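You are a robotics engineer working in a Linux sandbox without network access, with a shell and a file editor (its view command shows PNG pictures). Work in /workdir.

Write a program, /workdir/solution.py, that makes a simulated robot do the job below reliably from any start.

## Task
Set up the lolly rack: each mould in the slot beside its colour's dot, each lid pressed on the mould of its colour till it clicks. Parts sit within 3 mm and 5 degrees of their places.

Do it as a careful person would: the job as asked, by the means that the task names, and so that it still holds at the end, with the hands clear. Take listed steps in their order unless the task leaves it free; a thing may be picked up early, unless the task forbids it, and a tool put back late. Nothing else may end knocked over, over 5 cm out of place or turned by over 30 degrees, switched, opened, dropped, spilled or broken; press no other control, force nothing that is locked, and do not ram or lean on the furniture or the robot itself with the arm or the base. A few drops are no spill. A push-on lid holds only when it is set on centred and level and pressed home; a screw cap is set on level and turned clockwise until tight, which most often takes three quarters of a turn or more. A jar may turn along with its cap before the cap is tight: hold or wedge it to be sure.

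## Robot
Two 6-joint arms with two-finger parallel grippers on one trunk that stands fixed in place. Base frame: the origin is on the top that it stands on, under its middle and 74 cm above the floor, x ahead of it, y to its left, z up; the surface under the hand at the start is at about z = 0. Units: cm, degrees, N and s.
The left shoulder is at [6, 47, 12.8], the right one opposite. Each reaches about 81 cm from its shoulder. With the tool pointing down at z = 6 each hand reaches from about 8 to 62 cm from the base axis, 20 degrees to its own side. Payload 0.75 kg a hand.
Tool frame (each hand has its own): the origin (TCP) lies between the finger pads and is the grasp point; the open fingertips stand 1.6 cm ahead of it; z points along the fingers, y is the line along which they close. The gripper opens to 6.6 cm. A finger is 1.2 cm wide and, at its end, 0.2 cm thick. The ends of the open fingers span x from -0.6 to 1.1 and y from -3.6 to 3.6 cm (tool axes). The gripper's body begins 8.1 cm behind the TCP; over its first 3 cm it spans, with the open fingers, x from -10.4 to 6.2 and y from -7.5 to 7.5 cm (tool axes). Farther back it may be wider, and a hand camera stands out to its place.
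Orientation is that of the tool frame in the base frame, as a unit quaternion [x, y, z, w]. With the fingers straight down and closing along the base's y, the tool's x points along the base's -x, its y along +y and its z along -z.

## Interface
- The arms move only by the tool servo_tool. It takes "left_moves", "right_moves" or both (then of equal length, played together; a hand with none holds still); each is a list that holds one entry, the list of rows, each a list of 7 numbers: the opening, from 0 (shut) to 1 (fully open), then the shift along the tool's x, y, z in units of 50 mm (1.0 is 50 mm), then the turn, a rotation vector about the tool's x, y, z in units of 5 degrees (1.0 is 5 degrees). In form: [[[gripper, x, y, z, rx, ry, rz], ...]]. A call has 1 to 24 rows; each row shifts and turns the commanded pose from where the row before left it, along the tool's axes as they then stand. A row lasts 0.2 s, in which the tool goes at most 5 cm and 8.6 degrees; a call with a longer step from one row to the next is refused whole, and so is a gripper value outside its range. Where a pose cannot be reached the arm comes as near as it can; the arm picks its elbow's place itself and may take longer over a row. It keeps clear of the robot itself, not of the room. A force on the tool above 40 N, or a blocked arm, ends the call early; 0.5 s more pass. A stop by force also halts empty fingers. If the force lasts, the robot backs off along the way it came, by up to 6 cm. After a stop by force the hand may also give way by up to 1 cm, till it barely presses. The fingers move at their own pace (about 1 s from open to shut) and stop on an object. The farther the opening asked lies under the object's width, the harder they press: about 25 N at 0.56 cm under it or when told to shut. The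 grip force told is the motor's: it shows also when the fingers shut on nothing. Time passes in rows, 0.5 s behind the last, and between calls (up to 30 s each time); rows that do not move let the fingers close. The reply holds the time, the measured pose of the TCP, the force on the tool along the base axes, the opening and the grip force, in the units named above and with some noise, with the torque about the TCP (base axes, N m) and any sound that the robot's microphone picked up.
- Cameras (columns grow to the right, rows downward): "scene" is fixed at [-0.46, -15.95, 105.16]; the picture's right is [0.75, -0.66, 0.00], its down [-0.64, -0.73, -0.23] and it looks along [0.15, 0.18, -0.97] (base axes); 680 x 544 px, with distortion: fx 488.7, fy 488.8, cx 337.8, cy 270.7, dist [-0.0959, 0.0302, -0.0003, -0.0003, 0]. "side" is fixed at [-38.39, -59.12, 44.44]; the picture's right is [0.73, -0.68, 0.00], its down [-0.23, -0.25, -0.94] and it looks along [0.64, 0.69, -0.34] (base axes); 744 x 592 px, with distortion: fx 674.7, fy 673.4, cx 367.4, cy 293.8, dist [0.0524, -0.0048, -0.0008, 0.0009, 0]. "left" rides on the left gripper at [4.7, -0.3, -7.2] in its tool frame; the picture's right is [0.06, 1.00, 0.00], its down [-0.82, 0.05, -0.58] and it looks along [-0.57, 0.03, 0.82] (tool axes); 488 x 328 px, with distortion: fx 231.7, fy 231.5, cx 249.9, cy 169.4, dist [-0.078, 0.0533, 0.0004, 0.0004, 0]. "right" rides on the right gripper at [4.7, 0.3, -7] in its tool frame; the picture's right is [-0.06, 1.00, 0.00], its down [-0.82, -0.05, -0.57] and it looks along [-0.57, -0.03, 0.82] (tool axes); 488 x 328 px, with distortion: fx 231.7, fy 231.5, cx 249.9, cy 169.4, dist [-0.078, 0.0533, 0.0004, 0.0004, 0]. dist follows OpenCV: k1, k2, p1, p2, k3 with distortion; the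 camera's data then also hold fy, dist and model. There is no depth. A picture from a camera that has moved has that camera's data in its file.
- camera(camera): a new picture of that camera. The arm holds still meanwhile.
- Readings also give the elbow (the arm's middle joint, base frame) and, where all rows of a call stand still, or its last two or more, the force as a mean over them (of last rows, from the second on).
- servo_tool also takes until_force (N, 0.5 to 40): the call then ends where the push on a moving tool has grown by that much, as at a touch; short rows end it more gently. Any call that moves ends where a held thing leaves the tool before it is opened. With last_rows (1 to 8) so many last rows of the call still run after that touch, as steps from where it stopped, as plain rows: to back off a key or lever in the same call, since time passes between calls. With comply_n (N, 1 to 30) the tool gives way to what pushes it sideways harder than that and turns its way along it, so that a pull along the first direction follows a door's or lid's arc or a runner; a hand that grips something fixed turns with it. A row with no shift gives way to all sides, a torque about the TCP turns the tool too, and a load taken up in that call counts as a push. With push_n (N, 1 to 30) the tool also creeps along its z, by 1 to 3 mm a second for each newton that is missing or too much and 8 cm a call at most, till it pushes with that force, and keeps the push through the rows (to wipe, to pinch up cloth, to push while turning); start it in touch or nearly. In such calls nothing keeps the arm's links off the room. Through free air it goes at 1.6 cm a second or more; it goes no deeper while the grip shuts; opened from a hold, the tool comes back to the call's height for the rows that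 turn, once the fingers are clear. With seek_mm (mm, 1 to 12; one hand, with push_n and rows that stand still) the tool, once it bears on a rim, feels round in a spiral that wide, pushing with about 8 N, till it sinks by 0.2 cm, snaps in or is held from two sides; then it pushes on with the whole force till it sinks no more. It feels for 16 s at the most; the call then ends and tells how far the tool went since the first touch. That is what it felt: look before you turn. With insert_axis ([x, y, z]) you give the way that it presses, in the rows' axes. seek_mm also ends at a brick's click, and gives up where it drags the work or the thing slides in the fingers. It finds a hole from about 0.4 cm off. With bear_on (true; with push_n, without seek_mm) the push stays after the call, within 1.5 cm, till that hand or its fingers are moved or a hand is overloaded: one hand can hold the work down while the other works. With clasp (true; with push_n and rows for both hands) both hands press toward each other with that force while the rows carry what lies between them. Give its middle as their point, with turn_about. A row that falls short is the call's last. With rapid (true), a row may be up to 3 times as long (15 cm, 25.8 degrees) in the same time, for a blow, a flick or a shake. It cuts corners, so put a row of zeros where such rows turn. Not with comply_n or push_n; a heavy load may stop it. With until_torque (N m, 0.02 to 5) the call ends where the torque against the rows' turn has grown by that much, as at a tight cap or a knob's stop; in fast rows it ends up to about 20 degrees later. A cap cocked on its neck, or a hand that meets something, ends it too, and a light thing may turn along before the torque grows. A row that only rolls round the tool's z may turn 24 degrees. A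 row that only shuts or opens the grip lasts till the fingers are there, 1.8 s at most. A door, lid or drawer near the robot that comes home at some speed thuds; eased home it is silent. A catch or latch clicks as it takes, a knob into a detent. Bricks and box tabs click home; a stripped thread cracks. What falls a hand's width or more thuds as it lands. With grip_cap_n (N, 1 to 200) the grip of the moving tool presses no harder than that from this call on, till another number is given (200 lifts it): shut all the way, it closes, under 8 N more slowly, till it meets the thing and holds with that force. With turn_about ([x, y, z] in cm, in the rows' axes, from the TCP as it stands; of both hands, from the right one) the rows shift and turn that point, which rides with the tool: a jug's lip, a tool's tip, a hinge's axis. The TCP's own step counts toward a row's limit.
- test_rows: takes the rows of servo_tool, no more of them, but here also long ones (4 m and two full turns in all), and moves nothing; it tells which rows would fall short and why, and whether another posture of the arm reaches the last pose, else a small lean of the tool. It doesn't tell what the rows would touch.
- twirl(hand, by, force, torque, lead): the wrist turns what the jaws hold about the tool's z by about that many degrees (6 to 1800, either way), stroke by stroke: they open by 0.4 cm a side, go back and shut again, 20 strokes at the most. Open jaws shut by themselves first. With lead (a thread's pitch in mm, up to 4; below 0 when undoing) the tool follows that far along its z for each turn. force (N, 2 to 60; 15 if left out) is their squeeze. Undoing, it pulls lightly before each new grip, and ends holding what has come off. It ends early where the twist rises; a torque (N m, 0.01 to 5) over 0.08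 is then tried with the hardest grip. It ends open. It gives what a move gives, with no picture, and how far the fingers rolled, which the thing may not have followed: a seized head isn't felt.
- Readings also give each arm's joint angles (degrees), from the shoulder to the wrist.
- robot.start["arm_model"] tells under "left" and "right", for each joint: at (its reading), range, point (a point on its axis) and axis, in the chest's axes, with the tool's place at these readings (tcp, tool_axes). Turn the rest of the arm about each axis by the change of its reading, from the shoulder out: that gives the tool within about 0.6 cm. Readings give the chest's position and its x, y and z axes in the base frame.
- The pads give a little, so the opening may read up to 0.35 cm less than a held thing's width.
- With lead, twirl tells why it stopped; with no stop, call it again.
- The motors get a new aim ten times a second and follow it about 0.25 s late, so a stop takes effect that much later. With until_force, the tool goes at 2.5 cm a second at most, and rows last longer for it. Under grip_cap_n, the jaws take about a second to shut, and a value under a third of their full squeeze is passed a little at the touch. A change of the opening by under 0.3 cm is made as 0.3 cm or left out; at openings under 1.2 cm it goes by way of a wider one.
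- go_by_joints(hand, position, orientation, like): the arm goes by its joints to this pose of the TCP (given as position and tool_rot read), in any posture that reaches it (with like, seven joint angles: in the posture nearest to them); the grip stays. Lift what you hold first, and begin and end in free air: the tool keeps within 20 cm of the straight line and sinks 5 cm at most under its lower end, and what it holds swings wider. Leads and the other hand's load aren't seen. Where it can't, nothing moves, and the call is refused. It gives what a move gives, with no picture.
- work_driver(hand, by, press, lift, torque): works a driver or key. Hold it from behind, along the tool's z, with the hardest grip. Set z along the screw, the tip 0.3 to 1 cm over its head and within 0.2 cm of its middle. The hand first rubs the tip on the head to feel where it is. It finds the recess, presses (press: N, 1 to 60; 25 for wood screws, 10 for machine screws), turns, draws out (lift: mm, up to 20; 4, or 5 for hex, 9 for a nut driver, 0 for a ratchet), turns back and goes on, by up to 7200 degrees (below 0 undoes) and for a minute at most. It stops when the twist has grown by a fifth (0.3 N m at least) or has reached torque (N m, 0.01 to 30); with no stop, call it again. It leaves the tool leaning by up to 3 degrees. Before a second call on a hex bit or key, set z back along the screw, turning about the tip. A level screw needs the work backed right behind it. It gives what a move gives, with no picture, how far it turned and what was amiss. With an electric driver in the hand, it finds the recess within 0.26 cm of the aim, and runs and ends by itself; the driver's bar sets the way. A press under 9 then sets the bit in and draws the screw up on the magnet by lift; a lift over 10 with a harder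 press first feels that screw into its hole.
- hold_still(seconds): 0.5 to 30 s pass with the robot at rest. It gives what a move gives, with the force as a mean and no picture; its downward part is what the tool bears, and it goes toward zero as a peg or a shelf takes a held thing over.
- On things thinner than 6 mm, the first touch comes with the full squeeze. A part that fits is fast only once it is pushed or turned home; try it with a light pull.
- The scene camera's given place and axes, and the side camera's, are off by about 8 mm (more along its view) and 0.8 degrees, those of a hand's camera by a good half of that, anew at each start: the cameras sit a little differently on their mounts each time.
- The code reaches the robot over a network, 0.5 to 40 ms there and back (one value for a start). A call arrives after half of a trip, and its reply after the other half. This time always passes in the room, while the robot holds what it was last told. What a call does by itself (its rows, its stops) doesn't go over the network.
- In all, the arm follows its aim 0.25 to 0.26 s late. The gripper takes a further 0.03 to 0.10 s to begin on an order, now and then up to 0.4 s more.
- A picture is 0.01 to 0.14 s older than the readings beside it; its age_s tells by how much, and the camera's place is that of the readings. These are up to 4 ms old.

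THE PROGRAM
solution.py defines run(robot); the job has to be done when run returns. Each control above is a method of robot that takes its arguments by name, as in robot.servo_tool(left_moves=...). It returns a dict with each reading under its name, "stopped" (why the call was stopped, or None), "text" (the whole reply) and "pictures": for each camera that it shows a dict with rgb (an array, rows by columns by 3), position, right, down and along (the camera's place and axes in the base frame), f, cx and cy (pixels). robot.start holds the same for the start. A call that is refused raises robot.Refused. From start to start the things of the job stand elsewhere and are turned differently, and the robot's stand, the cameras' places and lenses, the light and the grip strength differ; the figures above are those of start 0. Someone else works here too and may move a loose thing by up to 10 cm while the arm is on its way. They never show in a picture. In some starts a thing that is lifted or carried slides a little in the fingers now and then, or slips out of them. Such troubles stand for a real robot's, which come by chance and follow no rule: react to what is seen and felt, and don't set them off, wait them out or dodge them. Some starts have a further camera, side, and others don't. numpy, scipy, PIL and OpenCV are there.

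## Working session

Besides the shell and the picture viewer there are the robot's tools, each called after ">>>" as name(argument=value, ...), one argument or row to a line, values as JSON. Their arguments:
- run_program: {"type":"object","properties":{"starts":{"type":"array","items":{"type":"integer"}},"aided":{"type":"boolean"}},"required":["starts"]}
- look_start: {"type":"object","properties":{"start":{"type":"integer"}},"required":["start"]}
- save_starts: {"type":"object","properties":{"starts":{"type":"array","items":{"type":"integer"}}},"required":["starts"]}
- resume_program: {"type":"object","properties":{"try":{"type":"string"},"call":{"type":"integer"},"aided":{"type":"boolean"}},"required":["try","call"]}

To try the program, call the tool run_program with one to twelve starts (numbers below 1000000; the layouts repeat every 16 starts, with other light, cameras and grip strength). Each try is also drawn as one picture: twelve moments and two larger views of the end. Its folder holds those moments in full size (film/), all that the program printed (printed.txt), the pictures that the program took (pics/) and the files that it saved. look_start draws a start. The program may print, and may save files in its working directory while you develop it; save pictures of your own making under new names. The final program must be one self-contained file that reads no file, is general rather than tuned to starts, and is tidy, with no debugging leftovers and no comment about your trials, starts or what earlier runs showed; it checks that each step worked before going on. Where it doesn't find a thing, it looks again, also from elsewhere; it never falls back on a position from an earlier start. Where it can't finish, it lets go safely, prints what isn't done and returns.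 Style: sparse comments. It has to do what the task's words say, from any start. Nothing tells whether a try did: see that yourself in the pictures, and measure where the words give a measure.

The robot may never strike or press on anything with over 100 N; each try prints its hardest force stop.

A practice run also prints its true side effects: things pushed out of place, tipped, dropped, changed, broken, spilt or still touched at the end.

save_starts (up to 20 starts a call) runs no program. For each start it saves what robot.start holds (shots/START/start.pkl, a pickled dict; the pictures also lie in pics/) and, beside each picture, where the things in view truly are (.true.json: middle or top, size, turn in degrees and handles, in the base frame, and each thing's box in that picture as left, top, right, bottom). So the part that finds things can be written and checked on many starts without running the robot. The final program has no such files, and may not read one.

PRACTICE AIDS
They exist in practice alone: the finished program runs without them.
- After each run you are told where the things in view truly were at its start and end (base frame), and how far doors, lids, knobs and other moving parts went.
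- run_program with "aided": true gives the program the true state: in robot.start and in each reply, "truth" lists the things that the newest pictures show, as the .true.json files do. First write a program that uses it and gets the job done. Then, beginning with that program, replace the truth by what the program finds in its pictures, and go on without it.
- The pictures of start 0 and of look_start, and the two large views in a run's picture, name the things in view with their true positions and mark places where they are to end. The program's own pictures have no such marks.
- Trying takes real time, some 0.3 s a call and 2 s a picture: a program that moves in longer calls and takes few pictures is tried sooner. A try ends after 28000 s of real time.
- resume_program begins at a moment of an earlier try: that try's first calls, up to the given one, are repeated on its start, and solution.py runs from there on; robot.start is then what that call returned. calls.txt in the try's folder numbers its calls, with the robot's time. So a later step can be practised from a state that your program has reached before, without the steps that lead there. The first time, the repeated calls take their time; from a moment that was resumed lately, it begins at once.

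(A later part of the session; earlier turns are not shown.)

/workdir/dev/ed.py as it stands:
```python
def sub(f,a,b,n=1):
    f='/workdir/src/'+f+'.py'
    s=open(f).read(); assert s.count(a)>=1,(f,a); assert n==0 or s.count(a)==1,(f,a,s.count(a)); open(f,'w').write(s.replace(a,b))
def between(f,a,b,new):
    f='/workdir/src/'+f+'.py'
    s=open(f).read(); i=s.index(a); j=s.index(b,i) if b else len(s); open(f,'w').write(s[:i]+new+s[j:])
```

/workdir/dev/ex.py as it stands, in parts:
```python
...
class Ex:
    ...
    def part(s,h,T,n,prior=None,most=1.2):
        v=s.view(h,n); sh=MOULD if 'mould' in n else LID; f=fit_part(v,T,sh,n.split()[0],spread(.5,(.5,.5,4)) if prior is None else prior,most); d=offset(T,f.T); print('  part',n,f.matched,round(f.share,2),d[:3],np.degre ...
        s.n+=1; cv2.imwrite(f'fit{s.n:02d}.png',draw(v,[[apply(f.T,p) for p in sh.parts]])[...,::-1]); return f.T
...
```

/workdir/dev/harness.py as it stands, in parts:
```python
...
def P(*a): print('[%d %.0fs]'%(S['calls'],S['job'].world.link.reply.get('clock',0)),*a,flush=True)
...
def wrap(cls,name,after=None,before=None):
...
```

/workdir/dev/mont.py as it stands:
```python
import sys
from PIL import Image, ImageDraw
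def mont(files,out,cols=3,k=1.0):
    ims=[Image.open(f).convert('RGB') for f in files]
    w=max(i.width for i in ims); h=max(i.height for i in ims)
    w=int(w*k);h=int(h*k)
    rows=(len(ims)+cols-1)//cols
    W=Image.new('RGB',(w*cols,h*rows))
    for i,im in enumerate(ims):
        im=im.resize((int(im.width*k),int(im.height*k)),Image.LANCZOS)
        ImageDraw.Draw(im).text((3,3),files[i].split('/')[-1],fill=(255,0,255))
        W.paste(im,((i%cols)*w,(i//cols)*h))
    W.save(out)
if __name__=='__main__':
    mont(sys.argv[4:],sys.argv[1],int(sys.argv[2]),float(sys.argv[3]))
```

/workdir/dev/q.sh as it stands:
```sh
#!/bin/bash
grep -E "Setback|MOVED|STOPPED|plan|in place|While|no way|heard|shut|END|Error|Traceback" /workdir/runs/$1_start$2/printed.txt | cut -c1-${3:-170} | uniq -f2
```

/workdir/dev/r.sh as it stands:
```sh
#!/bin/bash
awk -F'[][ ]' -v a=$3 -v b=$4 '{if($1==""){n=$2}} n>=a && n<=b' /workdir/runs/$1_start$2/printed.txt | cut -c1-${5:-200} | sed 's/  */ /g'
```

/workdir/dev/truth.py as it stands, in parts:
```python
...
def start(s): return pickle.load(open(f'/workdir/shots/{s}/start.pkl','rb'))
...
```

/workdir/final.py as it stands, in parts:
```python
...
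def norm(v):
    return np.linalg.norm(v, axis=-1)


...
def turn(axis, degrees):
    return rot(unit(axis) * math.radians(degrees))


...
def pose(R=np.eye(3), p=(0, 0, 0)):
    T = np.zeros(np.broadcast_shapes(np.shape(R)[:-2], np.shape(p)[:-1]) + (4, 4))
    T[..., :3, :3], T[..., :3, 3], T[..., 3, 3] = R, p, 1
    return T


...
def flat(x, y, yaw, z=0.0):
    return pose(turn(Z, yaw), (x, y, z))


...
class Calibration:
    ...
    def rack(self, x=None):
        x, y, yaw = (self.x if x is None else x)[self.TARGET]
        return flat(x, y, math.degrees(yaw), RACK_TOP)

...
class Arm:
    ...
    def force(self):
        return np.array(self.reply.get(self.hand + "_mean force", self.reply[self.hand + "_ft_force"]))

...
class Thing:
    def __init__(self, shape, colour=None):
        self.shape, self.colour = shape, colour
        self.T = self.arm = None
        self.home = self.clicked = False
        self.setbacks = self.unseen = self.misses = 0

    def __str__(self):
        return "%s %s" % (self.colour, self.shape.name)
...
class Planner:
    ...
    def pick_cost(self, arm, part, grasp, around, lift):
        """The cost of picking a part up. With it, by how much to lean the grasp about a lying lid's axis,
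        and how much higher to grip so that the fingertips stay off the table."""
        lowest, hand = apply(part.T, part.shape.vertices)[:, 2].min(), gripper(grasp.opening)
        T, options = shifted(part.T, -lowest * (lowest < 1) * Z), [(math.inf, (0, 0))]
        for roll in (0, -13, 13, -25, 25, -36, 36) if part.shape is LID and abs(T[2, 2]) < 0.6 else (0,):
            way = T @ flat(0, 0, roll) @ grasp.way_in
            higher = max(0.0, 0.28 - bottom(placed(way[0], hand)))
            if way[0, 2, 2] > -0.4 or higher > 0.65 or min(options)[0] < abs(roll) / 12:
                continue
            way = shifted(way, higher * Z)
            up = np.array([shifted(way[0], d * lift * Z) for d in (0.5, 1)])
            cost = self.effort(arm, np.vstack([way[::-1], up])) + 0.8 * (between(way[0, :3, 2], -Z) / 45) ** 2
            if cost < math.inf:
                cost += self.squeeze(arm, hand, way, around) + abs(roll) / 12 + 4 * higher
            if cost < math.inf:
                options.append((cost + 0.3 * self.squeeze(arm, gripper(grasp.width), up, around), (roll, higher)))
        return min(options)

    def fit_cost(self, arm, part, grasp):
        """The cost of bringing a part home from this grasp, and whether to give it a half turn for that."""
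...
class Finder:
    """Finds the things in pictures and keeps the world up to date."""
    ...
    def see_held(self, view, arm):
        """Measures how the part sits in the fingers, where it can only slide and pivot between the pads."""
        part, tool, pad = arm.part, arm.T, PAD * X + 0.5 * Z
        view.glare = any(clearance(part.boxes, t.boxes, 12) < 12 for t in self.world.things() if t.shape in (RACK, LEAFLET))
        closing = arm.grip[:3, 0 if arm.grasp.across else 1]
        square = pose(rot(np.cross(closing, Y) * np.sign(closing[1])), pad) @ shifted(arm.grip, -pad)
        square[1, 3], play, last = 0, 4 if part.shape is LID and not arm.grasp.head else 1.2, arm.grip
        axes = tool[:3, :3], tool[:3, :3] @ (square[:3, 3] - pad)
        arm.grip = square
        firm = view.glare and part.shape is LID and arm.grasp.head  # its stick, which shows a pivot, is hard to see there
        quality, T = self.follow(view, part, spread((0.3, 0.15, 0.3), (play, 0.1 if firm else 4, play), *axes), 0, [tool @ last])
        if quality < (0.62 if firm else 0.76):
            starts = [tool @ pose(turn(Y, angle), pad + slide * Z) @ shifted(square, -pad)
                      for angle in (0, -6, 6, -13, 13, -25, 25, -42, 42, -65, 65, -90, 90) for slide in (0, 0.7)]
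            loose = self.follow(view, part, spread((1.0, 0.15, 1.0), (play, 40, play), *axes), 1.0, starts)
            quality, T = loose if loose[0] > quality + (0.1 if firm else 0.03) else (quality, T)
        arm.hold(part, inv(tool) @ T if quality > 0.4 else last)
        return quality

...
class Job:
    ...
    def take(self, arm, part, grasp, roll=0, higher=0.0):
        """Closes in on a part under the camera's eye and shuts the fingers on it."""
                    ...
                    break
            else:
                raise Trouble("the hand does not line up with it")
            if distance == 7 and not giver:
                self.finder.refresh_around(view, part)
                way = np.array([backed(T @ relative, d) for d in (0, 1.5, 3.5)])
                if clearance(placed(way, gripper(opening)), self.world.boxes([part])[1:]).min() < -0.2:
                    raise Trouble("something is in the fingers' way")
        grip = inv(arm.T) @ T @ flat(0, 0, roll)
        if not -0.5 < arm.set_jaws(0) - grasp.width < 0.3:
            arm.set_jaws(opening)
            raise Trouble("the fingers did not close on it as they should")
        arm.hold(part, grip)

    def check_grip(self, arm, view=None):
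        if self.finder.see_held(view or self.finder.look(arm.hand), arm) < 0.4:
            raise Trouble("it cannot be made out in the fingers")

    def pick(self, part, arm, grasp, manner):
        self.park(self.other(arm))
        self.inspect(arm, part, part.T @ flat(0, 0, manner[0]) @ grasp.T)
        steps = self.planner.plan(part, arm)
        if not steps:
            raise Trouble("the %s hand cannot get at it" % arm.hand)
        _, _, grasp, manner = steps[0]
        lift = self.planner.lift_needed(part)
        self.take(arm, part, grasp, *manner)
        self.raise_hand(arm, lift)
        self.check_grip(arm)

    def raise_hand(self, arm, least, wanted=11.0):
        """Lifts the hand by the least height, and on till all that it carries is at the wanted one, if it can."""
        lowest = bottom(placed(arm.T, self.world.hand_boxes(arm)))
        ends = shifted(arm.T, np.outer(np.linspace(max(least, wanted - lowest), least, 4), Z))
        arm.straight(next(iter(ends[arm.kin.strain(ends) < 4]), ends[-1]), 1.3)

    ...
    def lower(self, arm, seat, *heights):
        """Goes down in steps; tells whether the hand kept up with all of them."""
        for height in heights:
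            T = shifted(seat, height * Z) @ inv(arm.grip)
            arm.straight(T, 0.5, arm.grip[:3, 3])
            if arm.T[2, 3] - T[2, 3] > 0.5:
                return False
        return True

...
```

```bash
cd /workdir && dev/r.sh 017 38 432 540 200 | grep -E "held|rack|Setback" | sed 's/change//;s/ yaw//' | head -50; ls runs/017_start38/ov | grep -oE '^(4[3-9]|5[0-3])[0-9]_[a-z]*' | tr '\n' ' '
```

```text
[435 677s] rack left True share 0.96 n 74 moved [-0.02 0.07 0.1 0.17 0.38 0.29]
[435 677s] held red lid q 0.63 w 1.65  [-0.02 -0.01 0.38 -0.04 -0.02 0.28] vs Hx21 [-0.1 -0.06 0.47 -0.44 -2.02 0.28] true [17.0, -10.5, 16.7] 9.0 tilt 1
[439 683s] rack left True share 0.79 n 45 moved [-0.01 0.11 0.06 -0.19 -0.09 -0.05]
[439 683s] held red lid q 0.67 w 1.89  [-0.08 0.01 -0.36 -1.36 -7.32 -1.1 ] vs Hx14 [ 0.12 -0.05 0.02 -1.78 -2.33 -0.93] true [16.9, -10.1, 10.4] 9.0 tilt 2
[447 693s] rack left True share 0.74 n 34 moved [-0.06 0.04 -0.02 -0.11 -0.24 -0.06]
[447 693s] held red lid q 0.62 w 1.89  [-0.01 0. 0.02 0.6 0.04 2.35] vs Hx14 [ 0.11 -0.05 0.04 -1.13 -2.32 1.4 ] true [17.0, -10.1, 9.7] 7.0 tilt 4
[455 704s] rack left True share 0.74 n 34 moved [-0.07 0.03 -0.01 -0.05 -0.15 0.02]
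[455 704s] held red lid q 0.65 w 1.89  [-0.01 0. 0.01 -0.25 -0.01 -0.98] vs Hx14 [ 0.1 -0.05 0.05 -1.39 -2.32 0.42] true [16.9, -10.2, 9.8] 10.0 tilt 5
[463 713s] rack left True share 0.72 n 33 moved [-0.04 0.03 0.01 -0.09 -0.18 -0.05]
[463 713s] held red lid q 0.66 w 1.89  [-0. 0. -0. 0.17 -0. -0.48] vs Hx14 [ 0.1 -0.04 0.05 -1.24 -2.32 -0.06] true [16.9, -10.1, 10.0] 9.0 tilt 6
[472 730s] held red lid q 0.85 w 1.89  [0.39 0. 0.51 0.75 8.62 0.02] vs Hx21 [ 0.18 -0.04 0.66 -0.49 -0.7 0.06] true [21.7, 52.2, 28.0] 91.0 tilt 20
[475 737s] rack left True share 0.97 n 61 moved [0.04 0.01 0.04 0.11 0.35 0.28]
[475 737s] held red lid q 0.70 w 1.89  [-0.06 0.01 0.39 -0.08 -0.01 0.13] vs Hx21 [ 0.12 -0.03 1.06 -0.57 -0.71 0.2 ] true [16.8, -10.4, 16.5] 9.0 tilt 2
[479 743s] rack left True share 0.84 n 57 moved [ 0.01 0.1 0.12 -0.15 -0.13 -0.28]
[479 743s] held red lid q 0.65 w 1.89  [-0.07 -0. -0. 0.31 -0. 0.66] vs Hx21 [ 0.05 -0.03 1.05 -0.26 -0.71 0.86] true [17.0, -10.3, 10.9] 9.0 tilt 2
[486 751s] rack left True share 0.82 n 58 moved [-0.02 0.01 -0.01 -0.31 0.03 -0.31]
[486 751s] held red lid q 0.65 w 1.89  [-0. 0.01 0.01 -0.01 -0.01 0.54] vs Hx21 [ 0.05 -0.02 1.06 -0.26 -0.72 1.39] true [16.9, -10.2, 10.3] 9.0 tilt 2
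[503 778s] held red lid q 0.88 w 1.89  [ 0.32 -0.02 0.27 -0.25 0.27 -1.23] vs Hx21 [ 0.37 -0.04 1.33 -0.52 -0.45 0.17] true [21.4, 52.3, 27.1] 91.0 tilt 19
[506 785s] rack left True share 0.98 n 55 moved [-0.02 -0.04 0.03 0.31 0.34 0.08]
[506 785s] held red lid q 0.69 w 1.89  [ 0.04 0.01 -0.03 -0.44 0.02 -1.47] vs Hx21 [ 0.41 -0.03 1.31 -0.96 -0.42 -1.3 ] true [16.9, -10.2, 16.6] 8.0 tilt 1
Setback with the red lid: it does not go home.
[516 803s] held red lid q 0.88 w 1.89  [-0.04 -0.01 0.02 0.43 -0.13 1.47] vs Hx21 [ 0.37 -0.04 1.32 -0.53 -0.56 0.17] true [21.7, 52.2, 27.1] 91.0 tilt 19
[518 803s] rack scene True share 1.00 n 137 moved [ 0.01 0.03 0.05 0.04 -0.08 -0.31]
[521 811s] rack left True share 0.96 n 54 moved [ 0.03 -0.03 0.08 0.42 0.38 0.12]
[521 811s] held red lid q 0.69 w 1.89  [ 0.05 0.01 -0.03 -0.34 0.02 -1.58] vs Hx21 [ 0.41 -0.02 1.29 -0.88 -0.54 -1.41] true [17.0, -10.6, 16.3] 9.0 tilt 0
[525 817s] rack left True share 0.81 n 57 moved [-0. 0.11 0.07 -0.08 -0.06 -0.08]
[525 817s] held red lid q 0.60 w 1.89  [-0. -0.01 0. 0.28 0. -0.42] vs Hx21 [ 0.41 -0.03 1.3 -0.6 -0.53 -1.83] true [17.0, -10.6, 10.2] 7.0 tilt 0
[533 828s] rack left True share 0.80 n 55 moved [-0.01 0.08 0.09 -0.11 -0.05 -0.03]
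[533 828s] held red lid q 0.59 w 1.89  [-0. -0.01 0.01 -0.36 0.02 0.11] vs Hx21 [ 0.41 -0.03 1.31 -0.96 -0.52 -1.72] true [17.1, -10.5, 10.4] 7.0 tilt 1
431_left 435_left 439_left 447_left 455_left 463_left 472_left 475_left 479_left 486_left 503_left 506_left 516_left 518_scene 521_left 525_left 533_left 
```

```bash
cd /workdir && python3 dev/mont.py dev/a.png 2 0.8 runs/017_start38/ov/{435,439,463,486,525,533}_left.jpg; grep -n -i -E "red (lid|mould)" runs/017_start38/printed.txt | sed -n '1,400p' | grep -E "true" | grep mould | tail -2
```

```text
144:[227 363s]    held red mould q 0.91 w 5.05 change [ 0.    0.   -0.01 -0.03  0.15 -0.04] vs Hx14 [-0.   -0.08  0.11 -0.32 -0.96  0.29] true [17.0, -10.5, 13.7] yaw -172.0 tilt 3
151:[235 376s]    see red mould q 0.78 [ 0.   -0.01  0.1  -0.52  0.36 -0.21] true [17.0, -10.6, 5.0] yaw -172.0 tilt 0
```

View /workdir/dev/a.png

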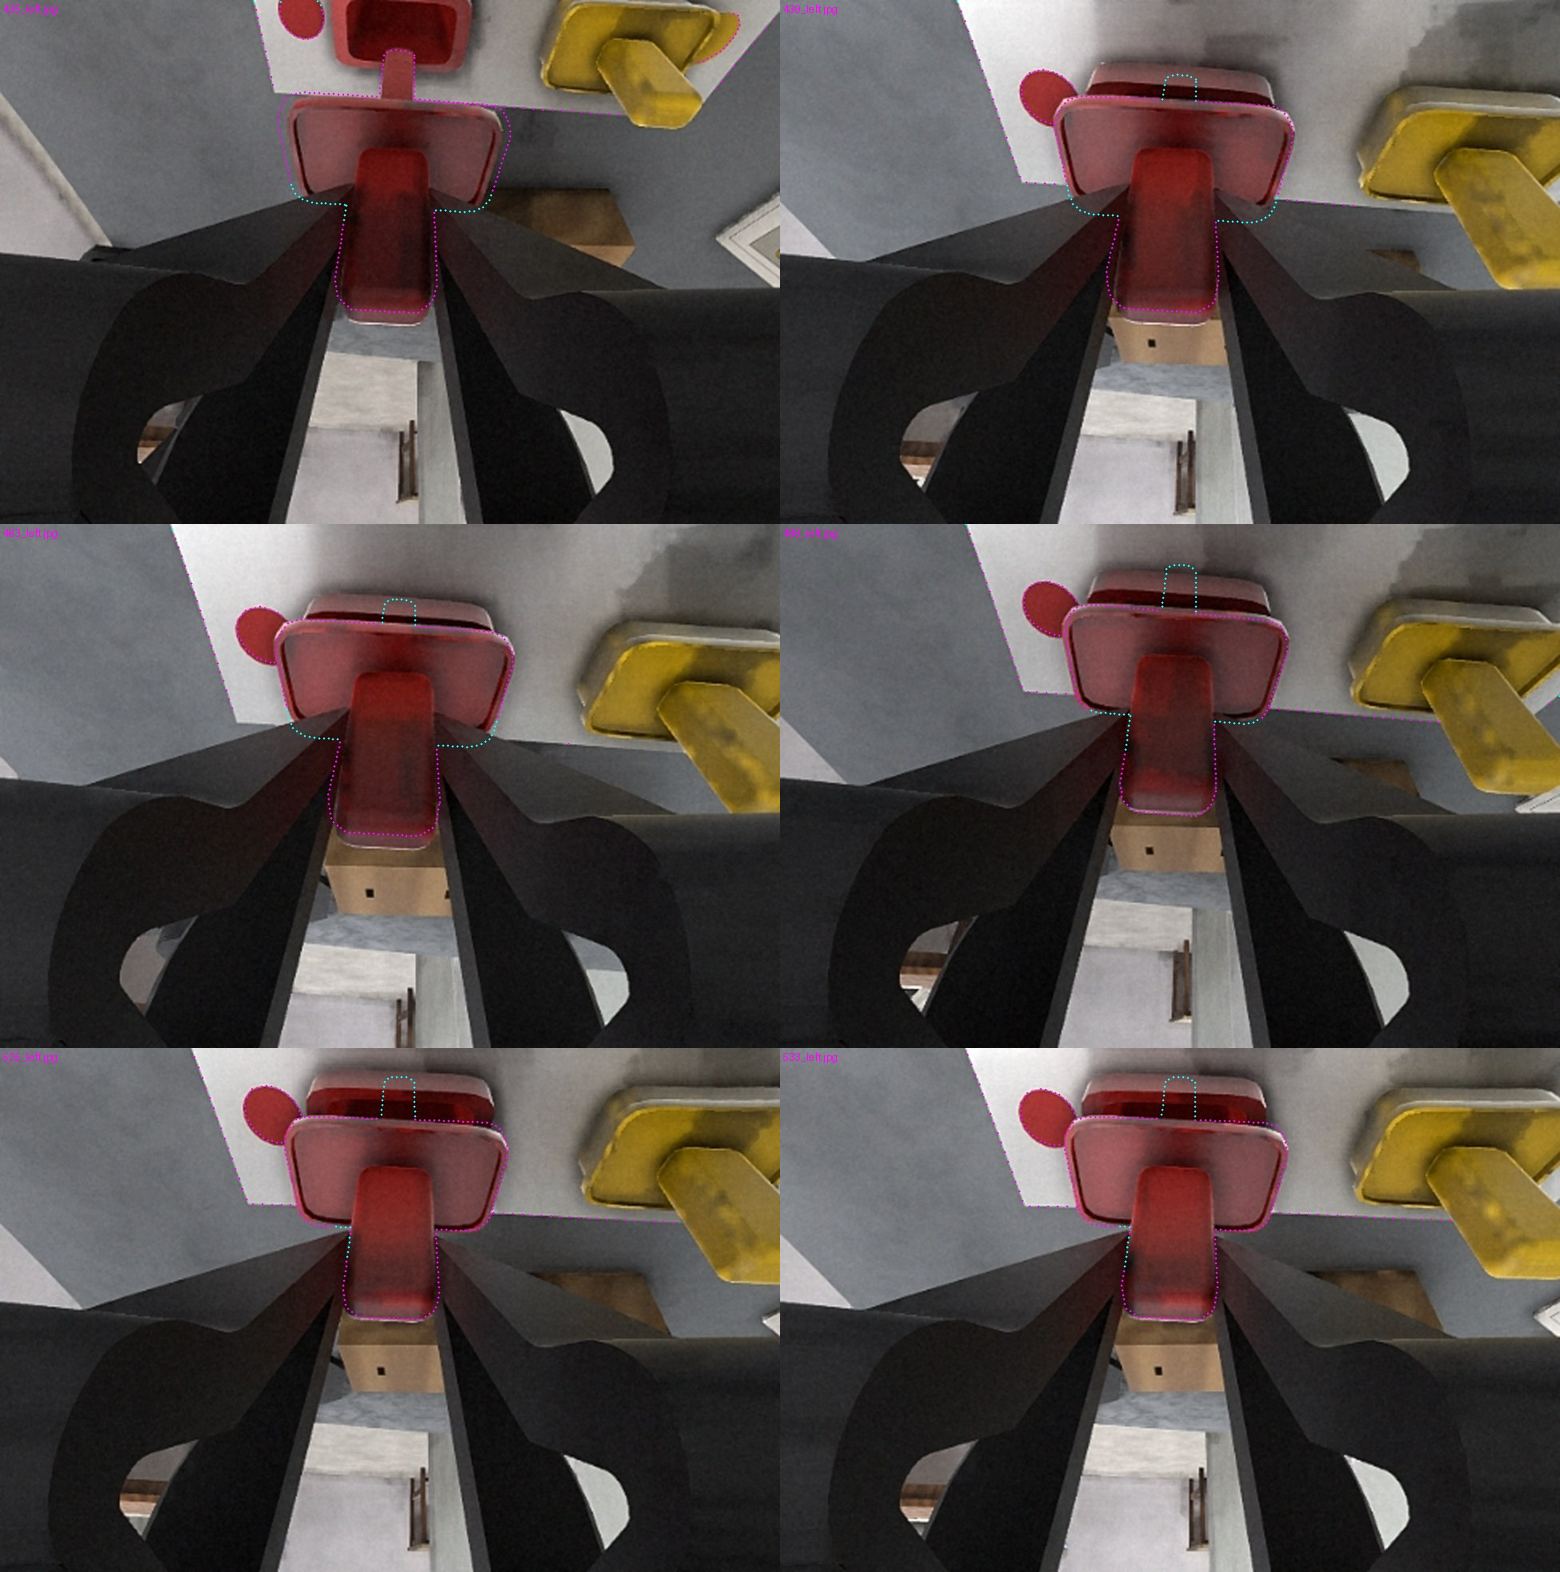

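```bash
cd /workdir && python3 - <<'E'
import sys; sys.path.insert(0,'dev')
from ed import *
sub('job',"grip = inv(arm.T) @ T @ flat(0, 0, roll)","grip = inv(arm.T) @ T")
sub('plan',"""        for roll in (0, -13, 13, -25, 25, -36, 36) if part.shape is LID and abs(T[2, 2]) < 0.6 else (0,):""",
"""        for roll in (0, -13, 13, -25, 25) if part.shape is LID and abs(T[2, 2]) < 0.6 > abs((T @ grasp.T)[2, 1]) else (0,):""")
sub('plan',"""        return min(options)

    def fit_cost""","""        cost, manner = min(options)
        return cost + sum(3 / (1 + gap(grasp.T, g.T)[1] / 30) for a, g in part.failed if a is arm), manner

    def fit_cost""")
sub('world',"""        self.setbacks = self.unseen = self.misses = 0
""","""        self.setbacks = self.unseen = self.misses = 0
        self.failed = []
""")
sub('job',"""        self.take(arm, part, grasp, *manner)
        self.raise_hand(arm, lift)
        self.check_grip(arm)
""","""        part.failed.append((arm, grasp))
        self.take(arm, part, grasp, *manner)
        self.raise_hand(arm, lift)
        self.check_grip(arm)
        part.failed.pop()
""")
sub('job',"""            if arm.T[2, 3] - T[2, 3] > 0.5:""","""            if arm.T[2, 3] - T[2, 3] > (0.5 if arm.force[2] > 3.5 else 0.95):""")
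sub('find',"""            quality, T = loose if loose[0] > quality + (0.1 if firm else 0.03) else (quality, T)""",
"""            quality, T = loose if loose[0] > quality + (0.15 if loose[0] < 0.66 else 0.1 if firm else 0.03) else (quality, T)""")
E
cat dev/pl4.py; (for s in 1 2 3 4; do python3 dev/pl4.py $s | tail -8 & done; wait); python3 - <<'E'
import re,glob,numpy as np
for f in sorted(glob.glob('/workdir/runs/01[567]_start*/printed.txt')):
    for l in open(f):
        m=re.search(r'MOVED (.*?) \[(.*?)\] -> \[(.*?)\]',l)
        if m:
            a,b=(np.array(eval(m[k])) for k in (2,3))
            if np.linalg.norm(a-b)>2.5 and a[2]<12: print(f[14:25],l.strip()[:120])
E
```

```text
from dv import *
rng=np.random.default_rng(int(sys.argv[1])); bad=[]; n=0; from collections import Counter; C=Counter()
for s in range(16):
    W=true_world(s); P=Planner(W); p=W.lids['red']
    for m in W.moulds.values(): m.home=True
    for c in ('blue','green','yellow'): W.lids[c].home=True
    k=0
    while k<25:
        T=flat(rng.uniform(10,52),rng.uniform(-50,-8),rng.uniform(0,360))@RESTS[LID][0][0]; p.T=T
        cl=clearance(p.boxes,np.vstack([W.boxes([p])[1:],W.arms['right'].kin.base]),9)
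        ch=clearance(p.boxes,np.vstack([W.holder.boxes,W.rack.boxes]),9)
        if cl<0.7 or ch>3 or clearance(p.boxes,W.arms['right'].kin.base,9)<4: continue
        k+=1; n+=1
        around=W.boxes([p]); pk=[(P.pick_cost(a,p,g,around,2.5),g) for a,g in P.holds(LID)]
        (c,d),g=min(pk,key=lambda x:x[0][0])
        C[(g.head,abs(d[0])) if c<1e9 else None]+=1
        if c>1e9: bad.append((s,p.middle[:2].round(),round(yaw_of(T)),[round(float(clearance(p.boxes,t.boxes,15)),1) for t in (W.holder,W.rack,W.leaflet)]))
print(n,C); [print(b) for b in bad]
400 Counter({(False, 0): 316, (True, 0): 64, (False, 13): 14, (False, 25): 4, None: 2})
(5, array([ 42., -35.]), 133, [1.2, 15.0, 2.4])
(11, array([ 50., -24.]), -14, [1.5, 15.0, 1.3])
400 Counter({(False, 0): 312, (True, 0): 71, (False, 13): 16, None: 1})
(13, array([ 46., -22.]), -165, [1.9, 15.0, 1.5])
400 Counter({(False, 0): 297, (True, 0): 74, (False, 13): 21, (False, 25): 5, (True, 13): 2, None: 1})
(6, array([ 23., -19.]), -41, [2.9, 1.4, 15.0])
400 Counter({(False, 0): 321, (True, 0): 54, (False, 13): 19, (False, 25): 4, (True, 13): 2})
016_start12 [192 328s]    !!MOVED red lid [38.6, -33.1, 6.5] -> [38.1, -28.8, 2.4] 93.0 68
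016_start12 [215 356s]    !!MOVED red lid [38.1, -28.7, 2.4] -> [38.8, -25.5, 3.0] -89.0 112
017_start40 [286 459s]    !!MOVED yellow lid [26.6, -46.5, 6.6] -> [23.5, -49.8, 1.8] 89.0 103
017_start42 [256 414s]    !!MOVED red lid [39.4, -23.6, 6.6] -> [39.3, -16.9, 2.8] -152.0 65
```

```bash
cd /workdir && dev/r.sh 016 12 170 216 170 | grep -v settle | head -50; echo; dev/r.sh 017 40 255 290 170 | grep -v settle | head -40
```

```text
[170 300s] see yellow mould q 0.97 [ 0.03 0.06 0.04 -0.35 -0. 0.01] 
[170 300s] rack right False share 0.00 n 0 moved [0. 0. 0. 0. 0. 0.]
[172 302s] see yellow mould q 0.85 [-0.04 -0.26 -0.01 4.77 -0.18 -0.2 ] 
[175 305s] see yellow mould q 0.83 [ 0. -0.08 -0.03 2. 1.26 -0.1 ] 
[177 307s] see yellow mould q 0.99 [-0. 0.33 -0.06 -5.72 -0.41 0.2 ] 
[179 309s] see yellow mould q 0.99 [-0.01 0.18 -0.03 -2.94 -0.22 0.13] 
[181 310s] see yellow mould q 0.77 [-0.03 -0.24 -0.04 4.11 0.82 -0.39] 
[183 312s] see yellow mould q 0.89 [ 0.02 0.23 -0.02 -4.98 -0.89 0.39] 
[184 313s] shut 2.63
[186 316s] held yellow mould q 0.80 w 2.63 change [-0.3 0. 0.29 -0.15 1.96 -0.05] vs Hy14 [-0.45 0.07 0.06 0.63 -2.51 -0.15] true [22.1, 8.3, 15.4] yaw -93.0 
[186 316s] plan yellow mould set down R Hy0 > fit
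[188 321s] held yellow mould q 0.86 w 2.63 change [ 0.13 -0.02 0.69 -0.75 1.06 -0.09] vs Hy14 [-0.31 0.05 0.75 -0.12 -1.45 -0.23] true [39.8, -27.1, 9.9] yaw -153.
[189 323s] down z 10.4 F [ 0. 0.4 -0.2] off [-0.04 0.06 0.12 0.22 -0.32 -0.01]
[190 325s] down z 9.5 F [0.5 0.2 0.4] off [ 0.12 0.11 0.12 0.03 -0.36 0.17]
[192 328s] !!MOVED red lid [38.6, -33.1, 6.5] -> [38.1, -28.8, 2.4] 93.0 68
[192 328s] down z 13.0 F [ 0.4 0.1 -0.8] off [-0.14 -0.11 -0.03 -0.06 0.04 -0.08]
[193 330s] plan yellow mould pick R Hy0 > fit
[196 333s] locate yellow mould q 0.79 (array([ 40.33, -21.52, 1.67]), 94) 14.06 true [40.4, -21.0, 1.3] yaw 174.0 tilt 88
[196 333s] rack right True share 0.78 n 60 moved [-0.02 -0.2 0.04 0.01 0.42 -0.1 ]
[196 333s] holder True share 1.00 [-0.08 -0.09 -0.07 -0.04 0.18 0.03]
[196 333s] leaflet False share 0.41 [0. 0. 0. 0. 0. 0.]
[198 336s] locate yellow mould q 0.86 (array([ 40.39, -21.49, 1.84]), 96) 0.4 true [40.4, -21.0, 1.3] yaw 174.0 tilt 88
[198 336s] rack right True share 0.98 n 96 moved [ 0.08 0.01 -0.08 0.01 0.02 -0.11]
[198 336s] holder False share 0.00 [0. 0. 0. 0. 0. 0.]
[198 336s] leaflet True share 0.82 [ 0.07 0.06 0.01 0.02 -0.01 -0.15]
[198 336s] plan yellow mould pick R Tx105 > hand over L Hy14 > fit
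[201 340s] see yellow mould q 0.89 [-0.11 0.07 -0.07 2.89 0.3 0.44] 
[203 341s] see yellow mould q 0.90 [-0.08 -0.03 0.06 1.4 0.48 0.27] 
[203 341s] rack right True share 0.95 n 35 moved [-0.1 0.04 -0.12 -0.2 0.39 0.2 ]
[203 341s] holder False share 0.00 [0. 0. 0. 0. 0. 0.]
[203 341s] leaflet True share 0.79 [-0.2 0.01 -0. -0.01 0. 0.21]
[206 345s] see yellow mould q 0.88 [-0. 0.11 0.1 2.31 0.06 0.16] 
[209 347s] see yellow mould q 0.83 [ 0.01 -0.04 -0.02 0.12 -0.18 -0.11] 
[213 352s] see yellow mould q 0.76 [ 0.03 -0.06 0.01 -0.42 0. -0.53] 
[214 354s] shut 4.12
[215 356s] !!MOVED red lid [38.1, -28.7, 2.4] -> [38.8, -25.5, 3.0] -89.0 112
[216 356s] held yellow mould q 0.83 w 4.12 change [-0.12 -0.06 0.05 -0.28 -3.48 -0.66] vs Tx105 [-0.01 0.09 0.11 -0.18 -3. -0.14] true [40.4, -21.1, 12.1] yaw 175
[216 356s] plan yellow mould hand over L Hy14 > fit

[257 412s] rack left True share 0.88 n 148 moved [-0. 0.01 0. -0.11 -0.09 0.14]
[257 412s] held red mould q 0.83 w 5.04 change [-0. 0. 0.01 0.2 -0.02 0.19] vs Hx-21 [-0.17 -0.08 0.83 0.13 -0.19 0.03] true [28.7, -8.4, 12.9] yaw -5.0 ti
[258 414s] down z 17.4 F [ 0.5 -0.1 -0.1] off [ 0.04 -0.02 -0.17 0.16 0.06 0.31]
[259 415s] down z 16.7 F [ 0.9 -1. 0.5] off [-0.18 0.15 0.03 -0.08 0.09 -0.04]
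[260 417s] down z 14.7 F [ 1.2 0.1 -0.1] off [-0.2 -0.07 -0.16 0.25 0.43 -0.09]
[261 420s] down z 12.3 F [ 0.9 -0.7 0. ] off [-0.1 -0.04 -0.22 -0.01 0.05 -0.05]
[262 422s] down z 10.3 F [-0.1 -2.2 1.4] off [-0.06 -0.12 -0.09 0.15 0.21 -0.1 ]
[265 424s] rack left True share 0.83 n 137 moved [-0. -0.06 0.02 -0.11 -0.04 -0.07]
[265 424s] see red mould q 0.74 [-0.06 -0.08 0.1 0.05 -0.07 -0.04] true [28.7, -8.4, 5.0] yaw -5.0 tilt 0
The red mould is in place.
[270 436s] rack scene True share 1.00 n 132 moved [-0. 0.01 0.02 0. 0.08 -0.02]
[270 436s] survey bl:33,-39/3 gl:55,-42/102 yl:27,-46/7 rl:39,-28/103 
[270 436s] plan blue lid pick R Hy0 > fit
[273 444s] locate blue lid q 0.83 (array([ 33.35, -38.95, 6.79]), 5) 0.15 true [33.2, -39.3, 6.7] yaw 52.0 tilt 3
[273 444s] holder True share 0.98 [ 0.1 0.06 0.12 -0.01 0.12 -0.32]
[273 444s] see yellow lid q 0.00 [ 0.44 0.19 0.05 0. -0. 2.84] 
[273 444s] see red lid q 0.95 [ 0.13 0.17 -0.04 0.01 0.02 0.19] 
[273 444s] plan blue lid pick R Hy0 > fit
[276 448s] see blue lid q 0.81 [-0.04 0.04 0.25 -0.17 0.13 -0.01] 
[276 448s] holder True share 1.00 [ 0.05 0. 0.04 -0.02 0.06 -0.23]
[276 448s] see yellow lid q 0.00 [0. 0. 0. 0. 0. 0.] 
[276 448s] see red lid q 0.95 [-0.04 -0.06 0.15 0.08 0.04 -0.03] 
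[278 450s] see blue lid q 0.85 [ 0. -0.01 -0.24 0.11 -0.15 -0.16] 
[280 451s] see blue lid q 0.82 [ 0.01 0.01 -0. 0.06 -0.11 0.31] 
[284 456s] see blue lid q 0.82 [ 0. 0.01 -0.01 0.26 0.27 -0.69] 
[285 457s] shut 1.09
[286 459s] !!MOVED yellow lid [26.6, -46.5, 6.6] -> [23.5, -49.8, 1.8] 89.0 103
[287 459s] held blue lid q 0.87 w 1.09 change [-0.04 0.01 -0.14 -0.9 -2.39 -0.84] vs Hy0 [-0.06 0.07 -0.06 -1.08 -2.55 -0.1 ] true [33.2, -39.6, 16.4] yaw 52.0 tilt
[287 459s] plan blue lid fit
[289 464s] rack right True share 0.92 n 86 moved [ 0.02 0.01 -0. -0.12 0.04 0.04]
[289 464s] held blue lid q 0.86 w 1.09 change [ 0.01 -0.01 -0.01 0.15 -0. 0.16] vs Hy0 [-0.05 0.06 -0.07 -0.93 -2.56 0.06] true [19.2, -13.7, 16.3] yaw -5.0 tilt
[290 466s] down z 17.7 F [ 0.3 0.1 -1.1] off [ 0.13 0.01 -0.04 0.22 0.08 -0.25]
```

```bash
cd /workdir && python3 dev/mont.py dev/a.png 2 0.75 runs/017_start40/ov/{273,284,287}_right.jpg runs/017_start40/ov/270_scene.jpg
```

```text
(no output)
```

View /workdir/dev/a.png

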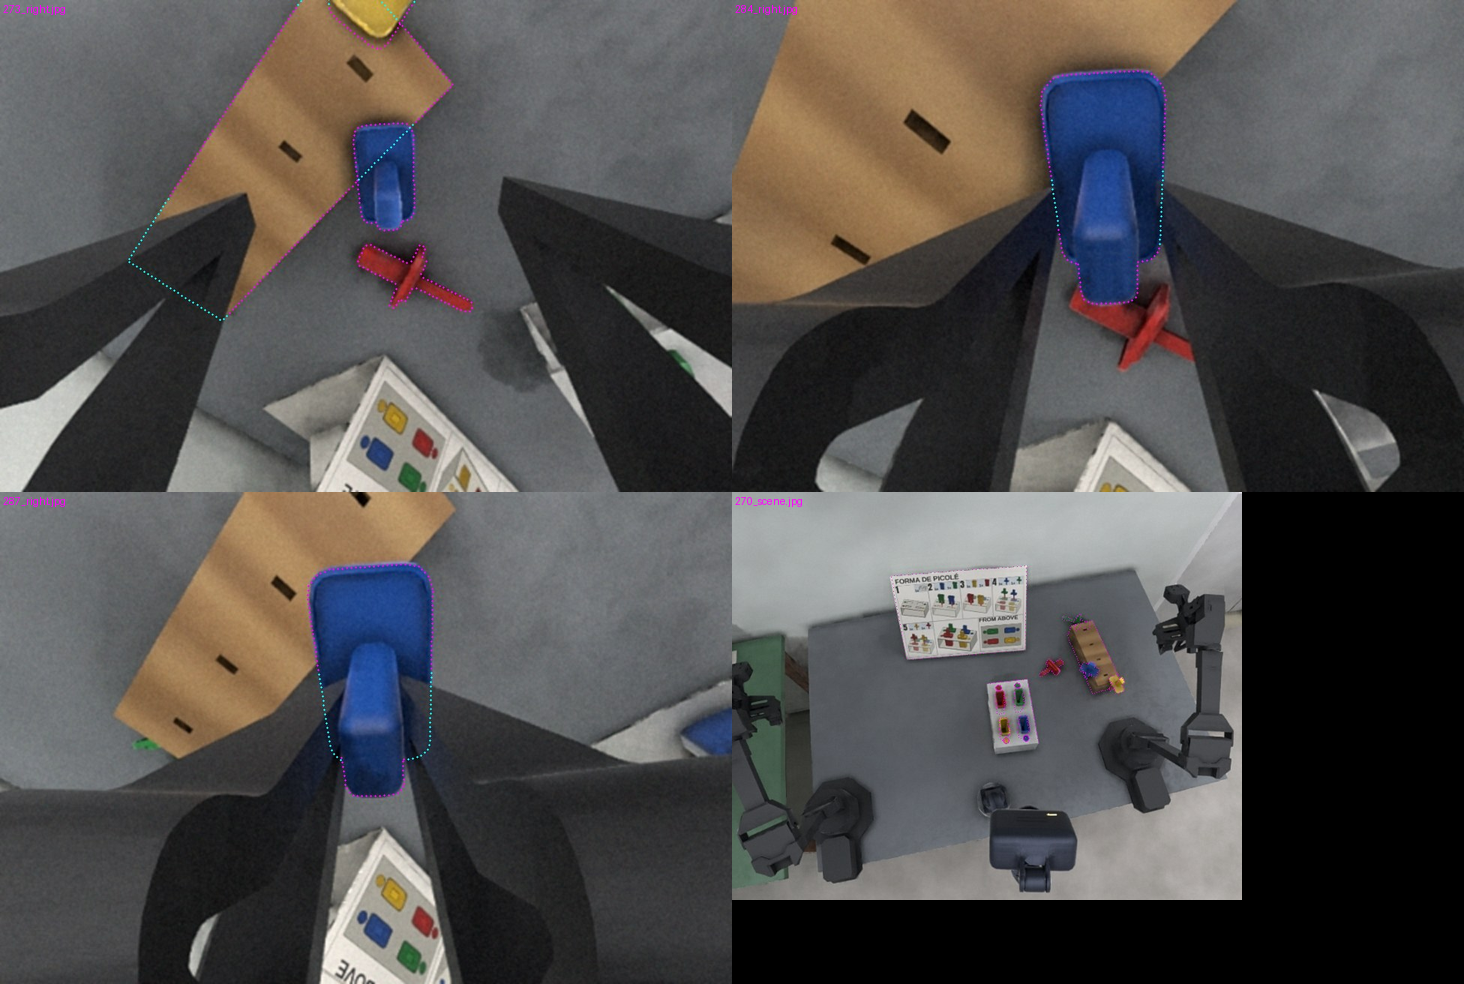

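```bash
cd /workdir && cat > dev/shaken.py <<'E'
"""Development only: falsifies beliefs now and then, to exercise the searching."""
from harness import *
import harness
R={}
def jolt():
    g=R['g']; a=g.uniform(0,360); return turn(Z,a)[:,0]*g.uniform(3,10), g.uniform(-25,25)
def moved(T):
    d,yaw=jolt(); return pose(turn(Z,yaw)@T[:3,:3],T[:3,3]+d),d
def b_pick(s,part,*a):
    if R['g'].random()<0.3: part.T,d=moved(part.T); P('FAKE before inspect',part,d)
def b_take(s,arm,part,*a):
    if not part.arm and R['g'].random()<0.15: part.T,d=moved(part.T); P('FAKE before take',part,d)
def b_fit(s,part,*a):
    if R['g'].random()<0.2:
        W=s.world; d,yaw=jolt(); W.calibration.x[36:39]+=(d[0],d[1],math.radians(yaw/2)); W.rack.T=pose(turn(Z,yaw/2)@W.rack.T[:3,:3],W.rack.T[:3,3]+d); P('FAKE rack',d,yaw/2)
wrap(Job,'pick',None,b_pick); wrap(Job,'take',None,b_take); wrap(Job,'fit',None,b_fit)
def a_prep(s,r,c):
    if sys._getframe(2).f_code.co_name=='bring_home' and R['g'].random()<0.15:
        p=sys._getframe(2).f_locals['part']
        if not p.arm and not p.home: p.T=None; P('FAKE unseen',p)
wrap(Job,'prepare',a_prep)
def b_prep(s):
    if s.world.rack.T is not None and R['g'].random()<0.08: R['blind']=1; P('FAKE rack hidden from the scene camera')
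wrap(Job,'prepare',None,b_prep)
_fr=Finder.find_rack
def fr(s,v):
    if v.name=='scene' and R.pop('blind',0): s.world.rack.unseen+=1; return False
    return _fr(s,v)
Finder.find_rack=fr
wrap(Job,'scan',lambda s,r,c,*a:P('scan',r))
def run(robot):
    R['g']=np.random.default_rng(int(abs(robot.start['left_position'][0]*100+robot.start['right_position'][1]*1000)))
    harness.run(robot)
E
sed -i 's/grep -E "Setback/grep -E "FAKE|scan|Setback/' dev/q.sh
cat > solution.py <<'E'
import sys; sys.path[:0]=['/workdir/src','/workdir/dev']
from shaken import run
E
python3 -c "import solution"
```

```text
(no output)
```

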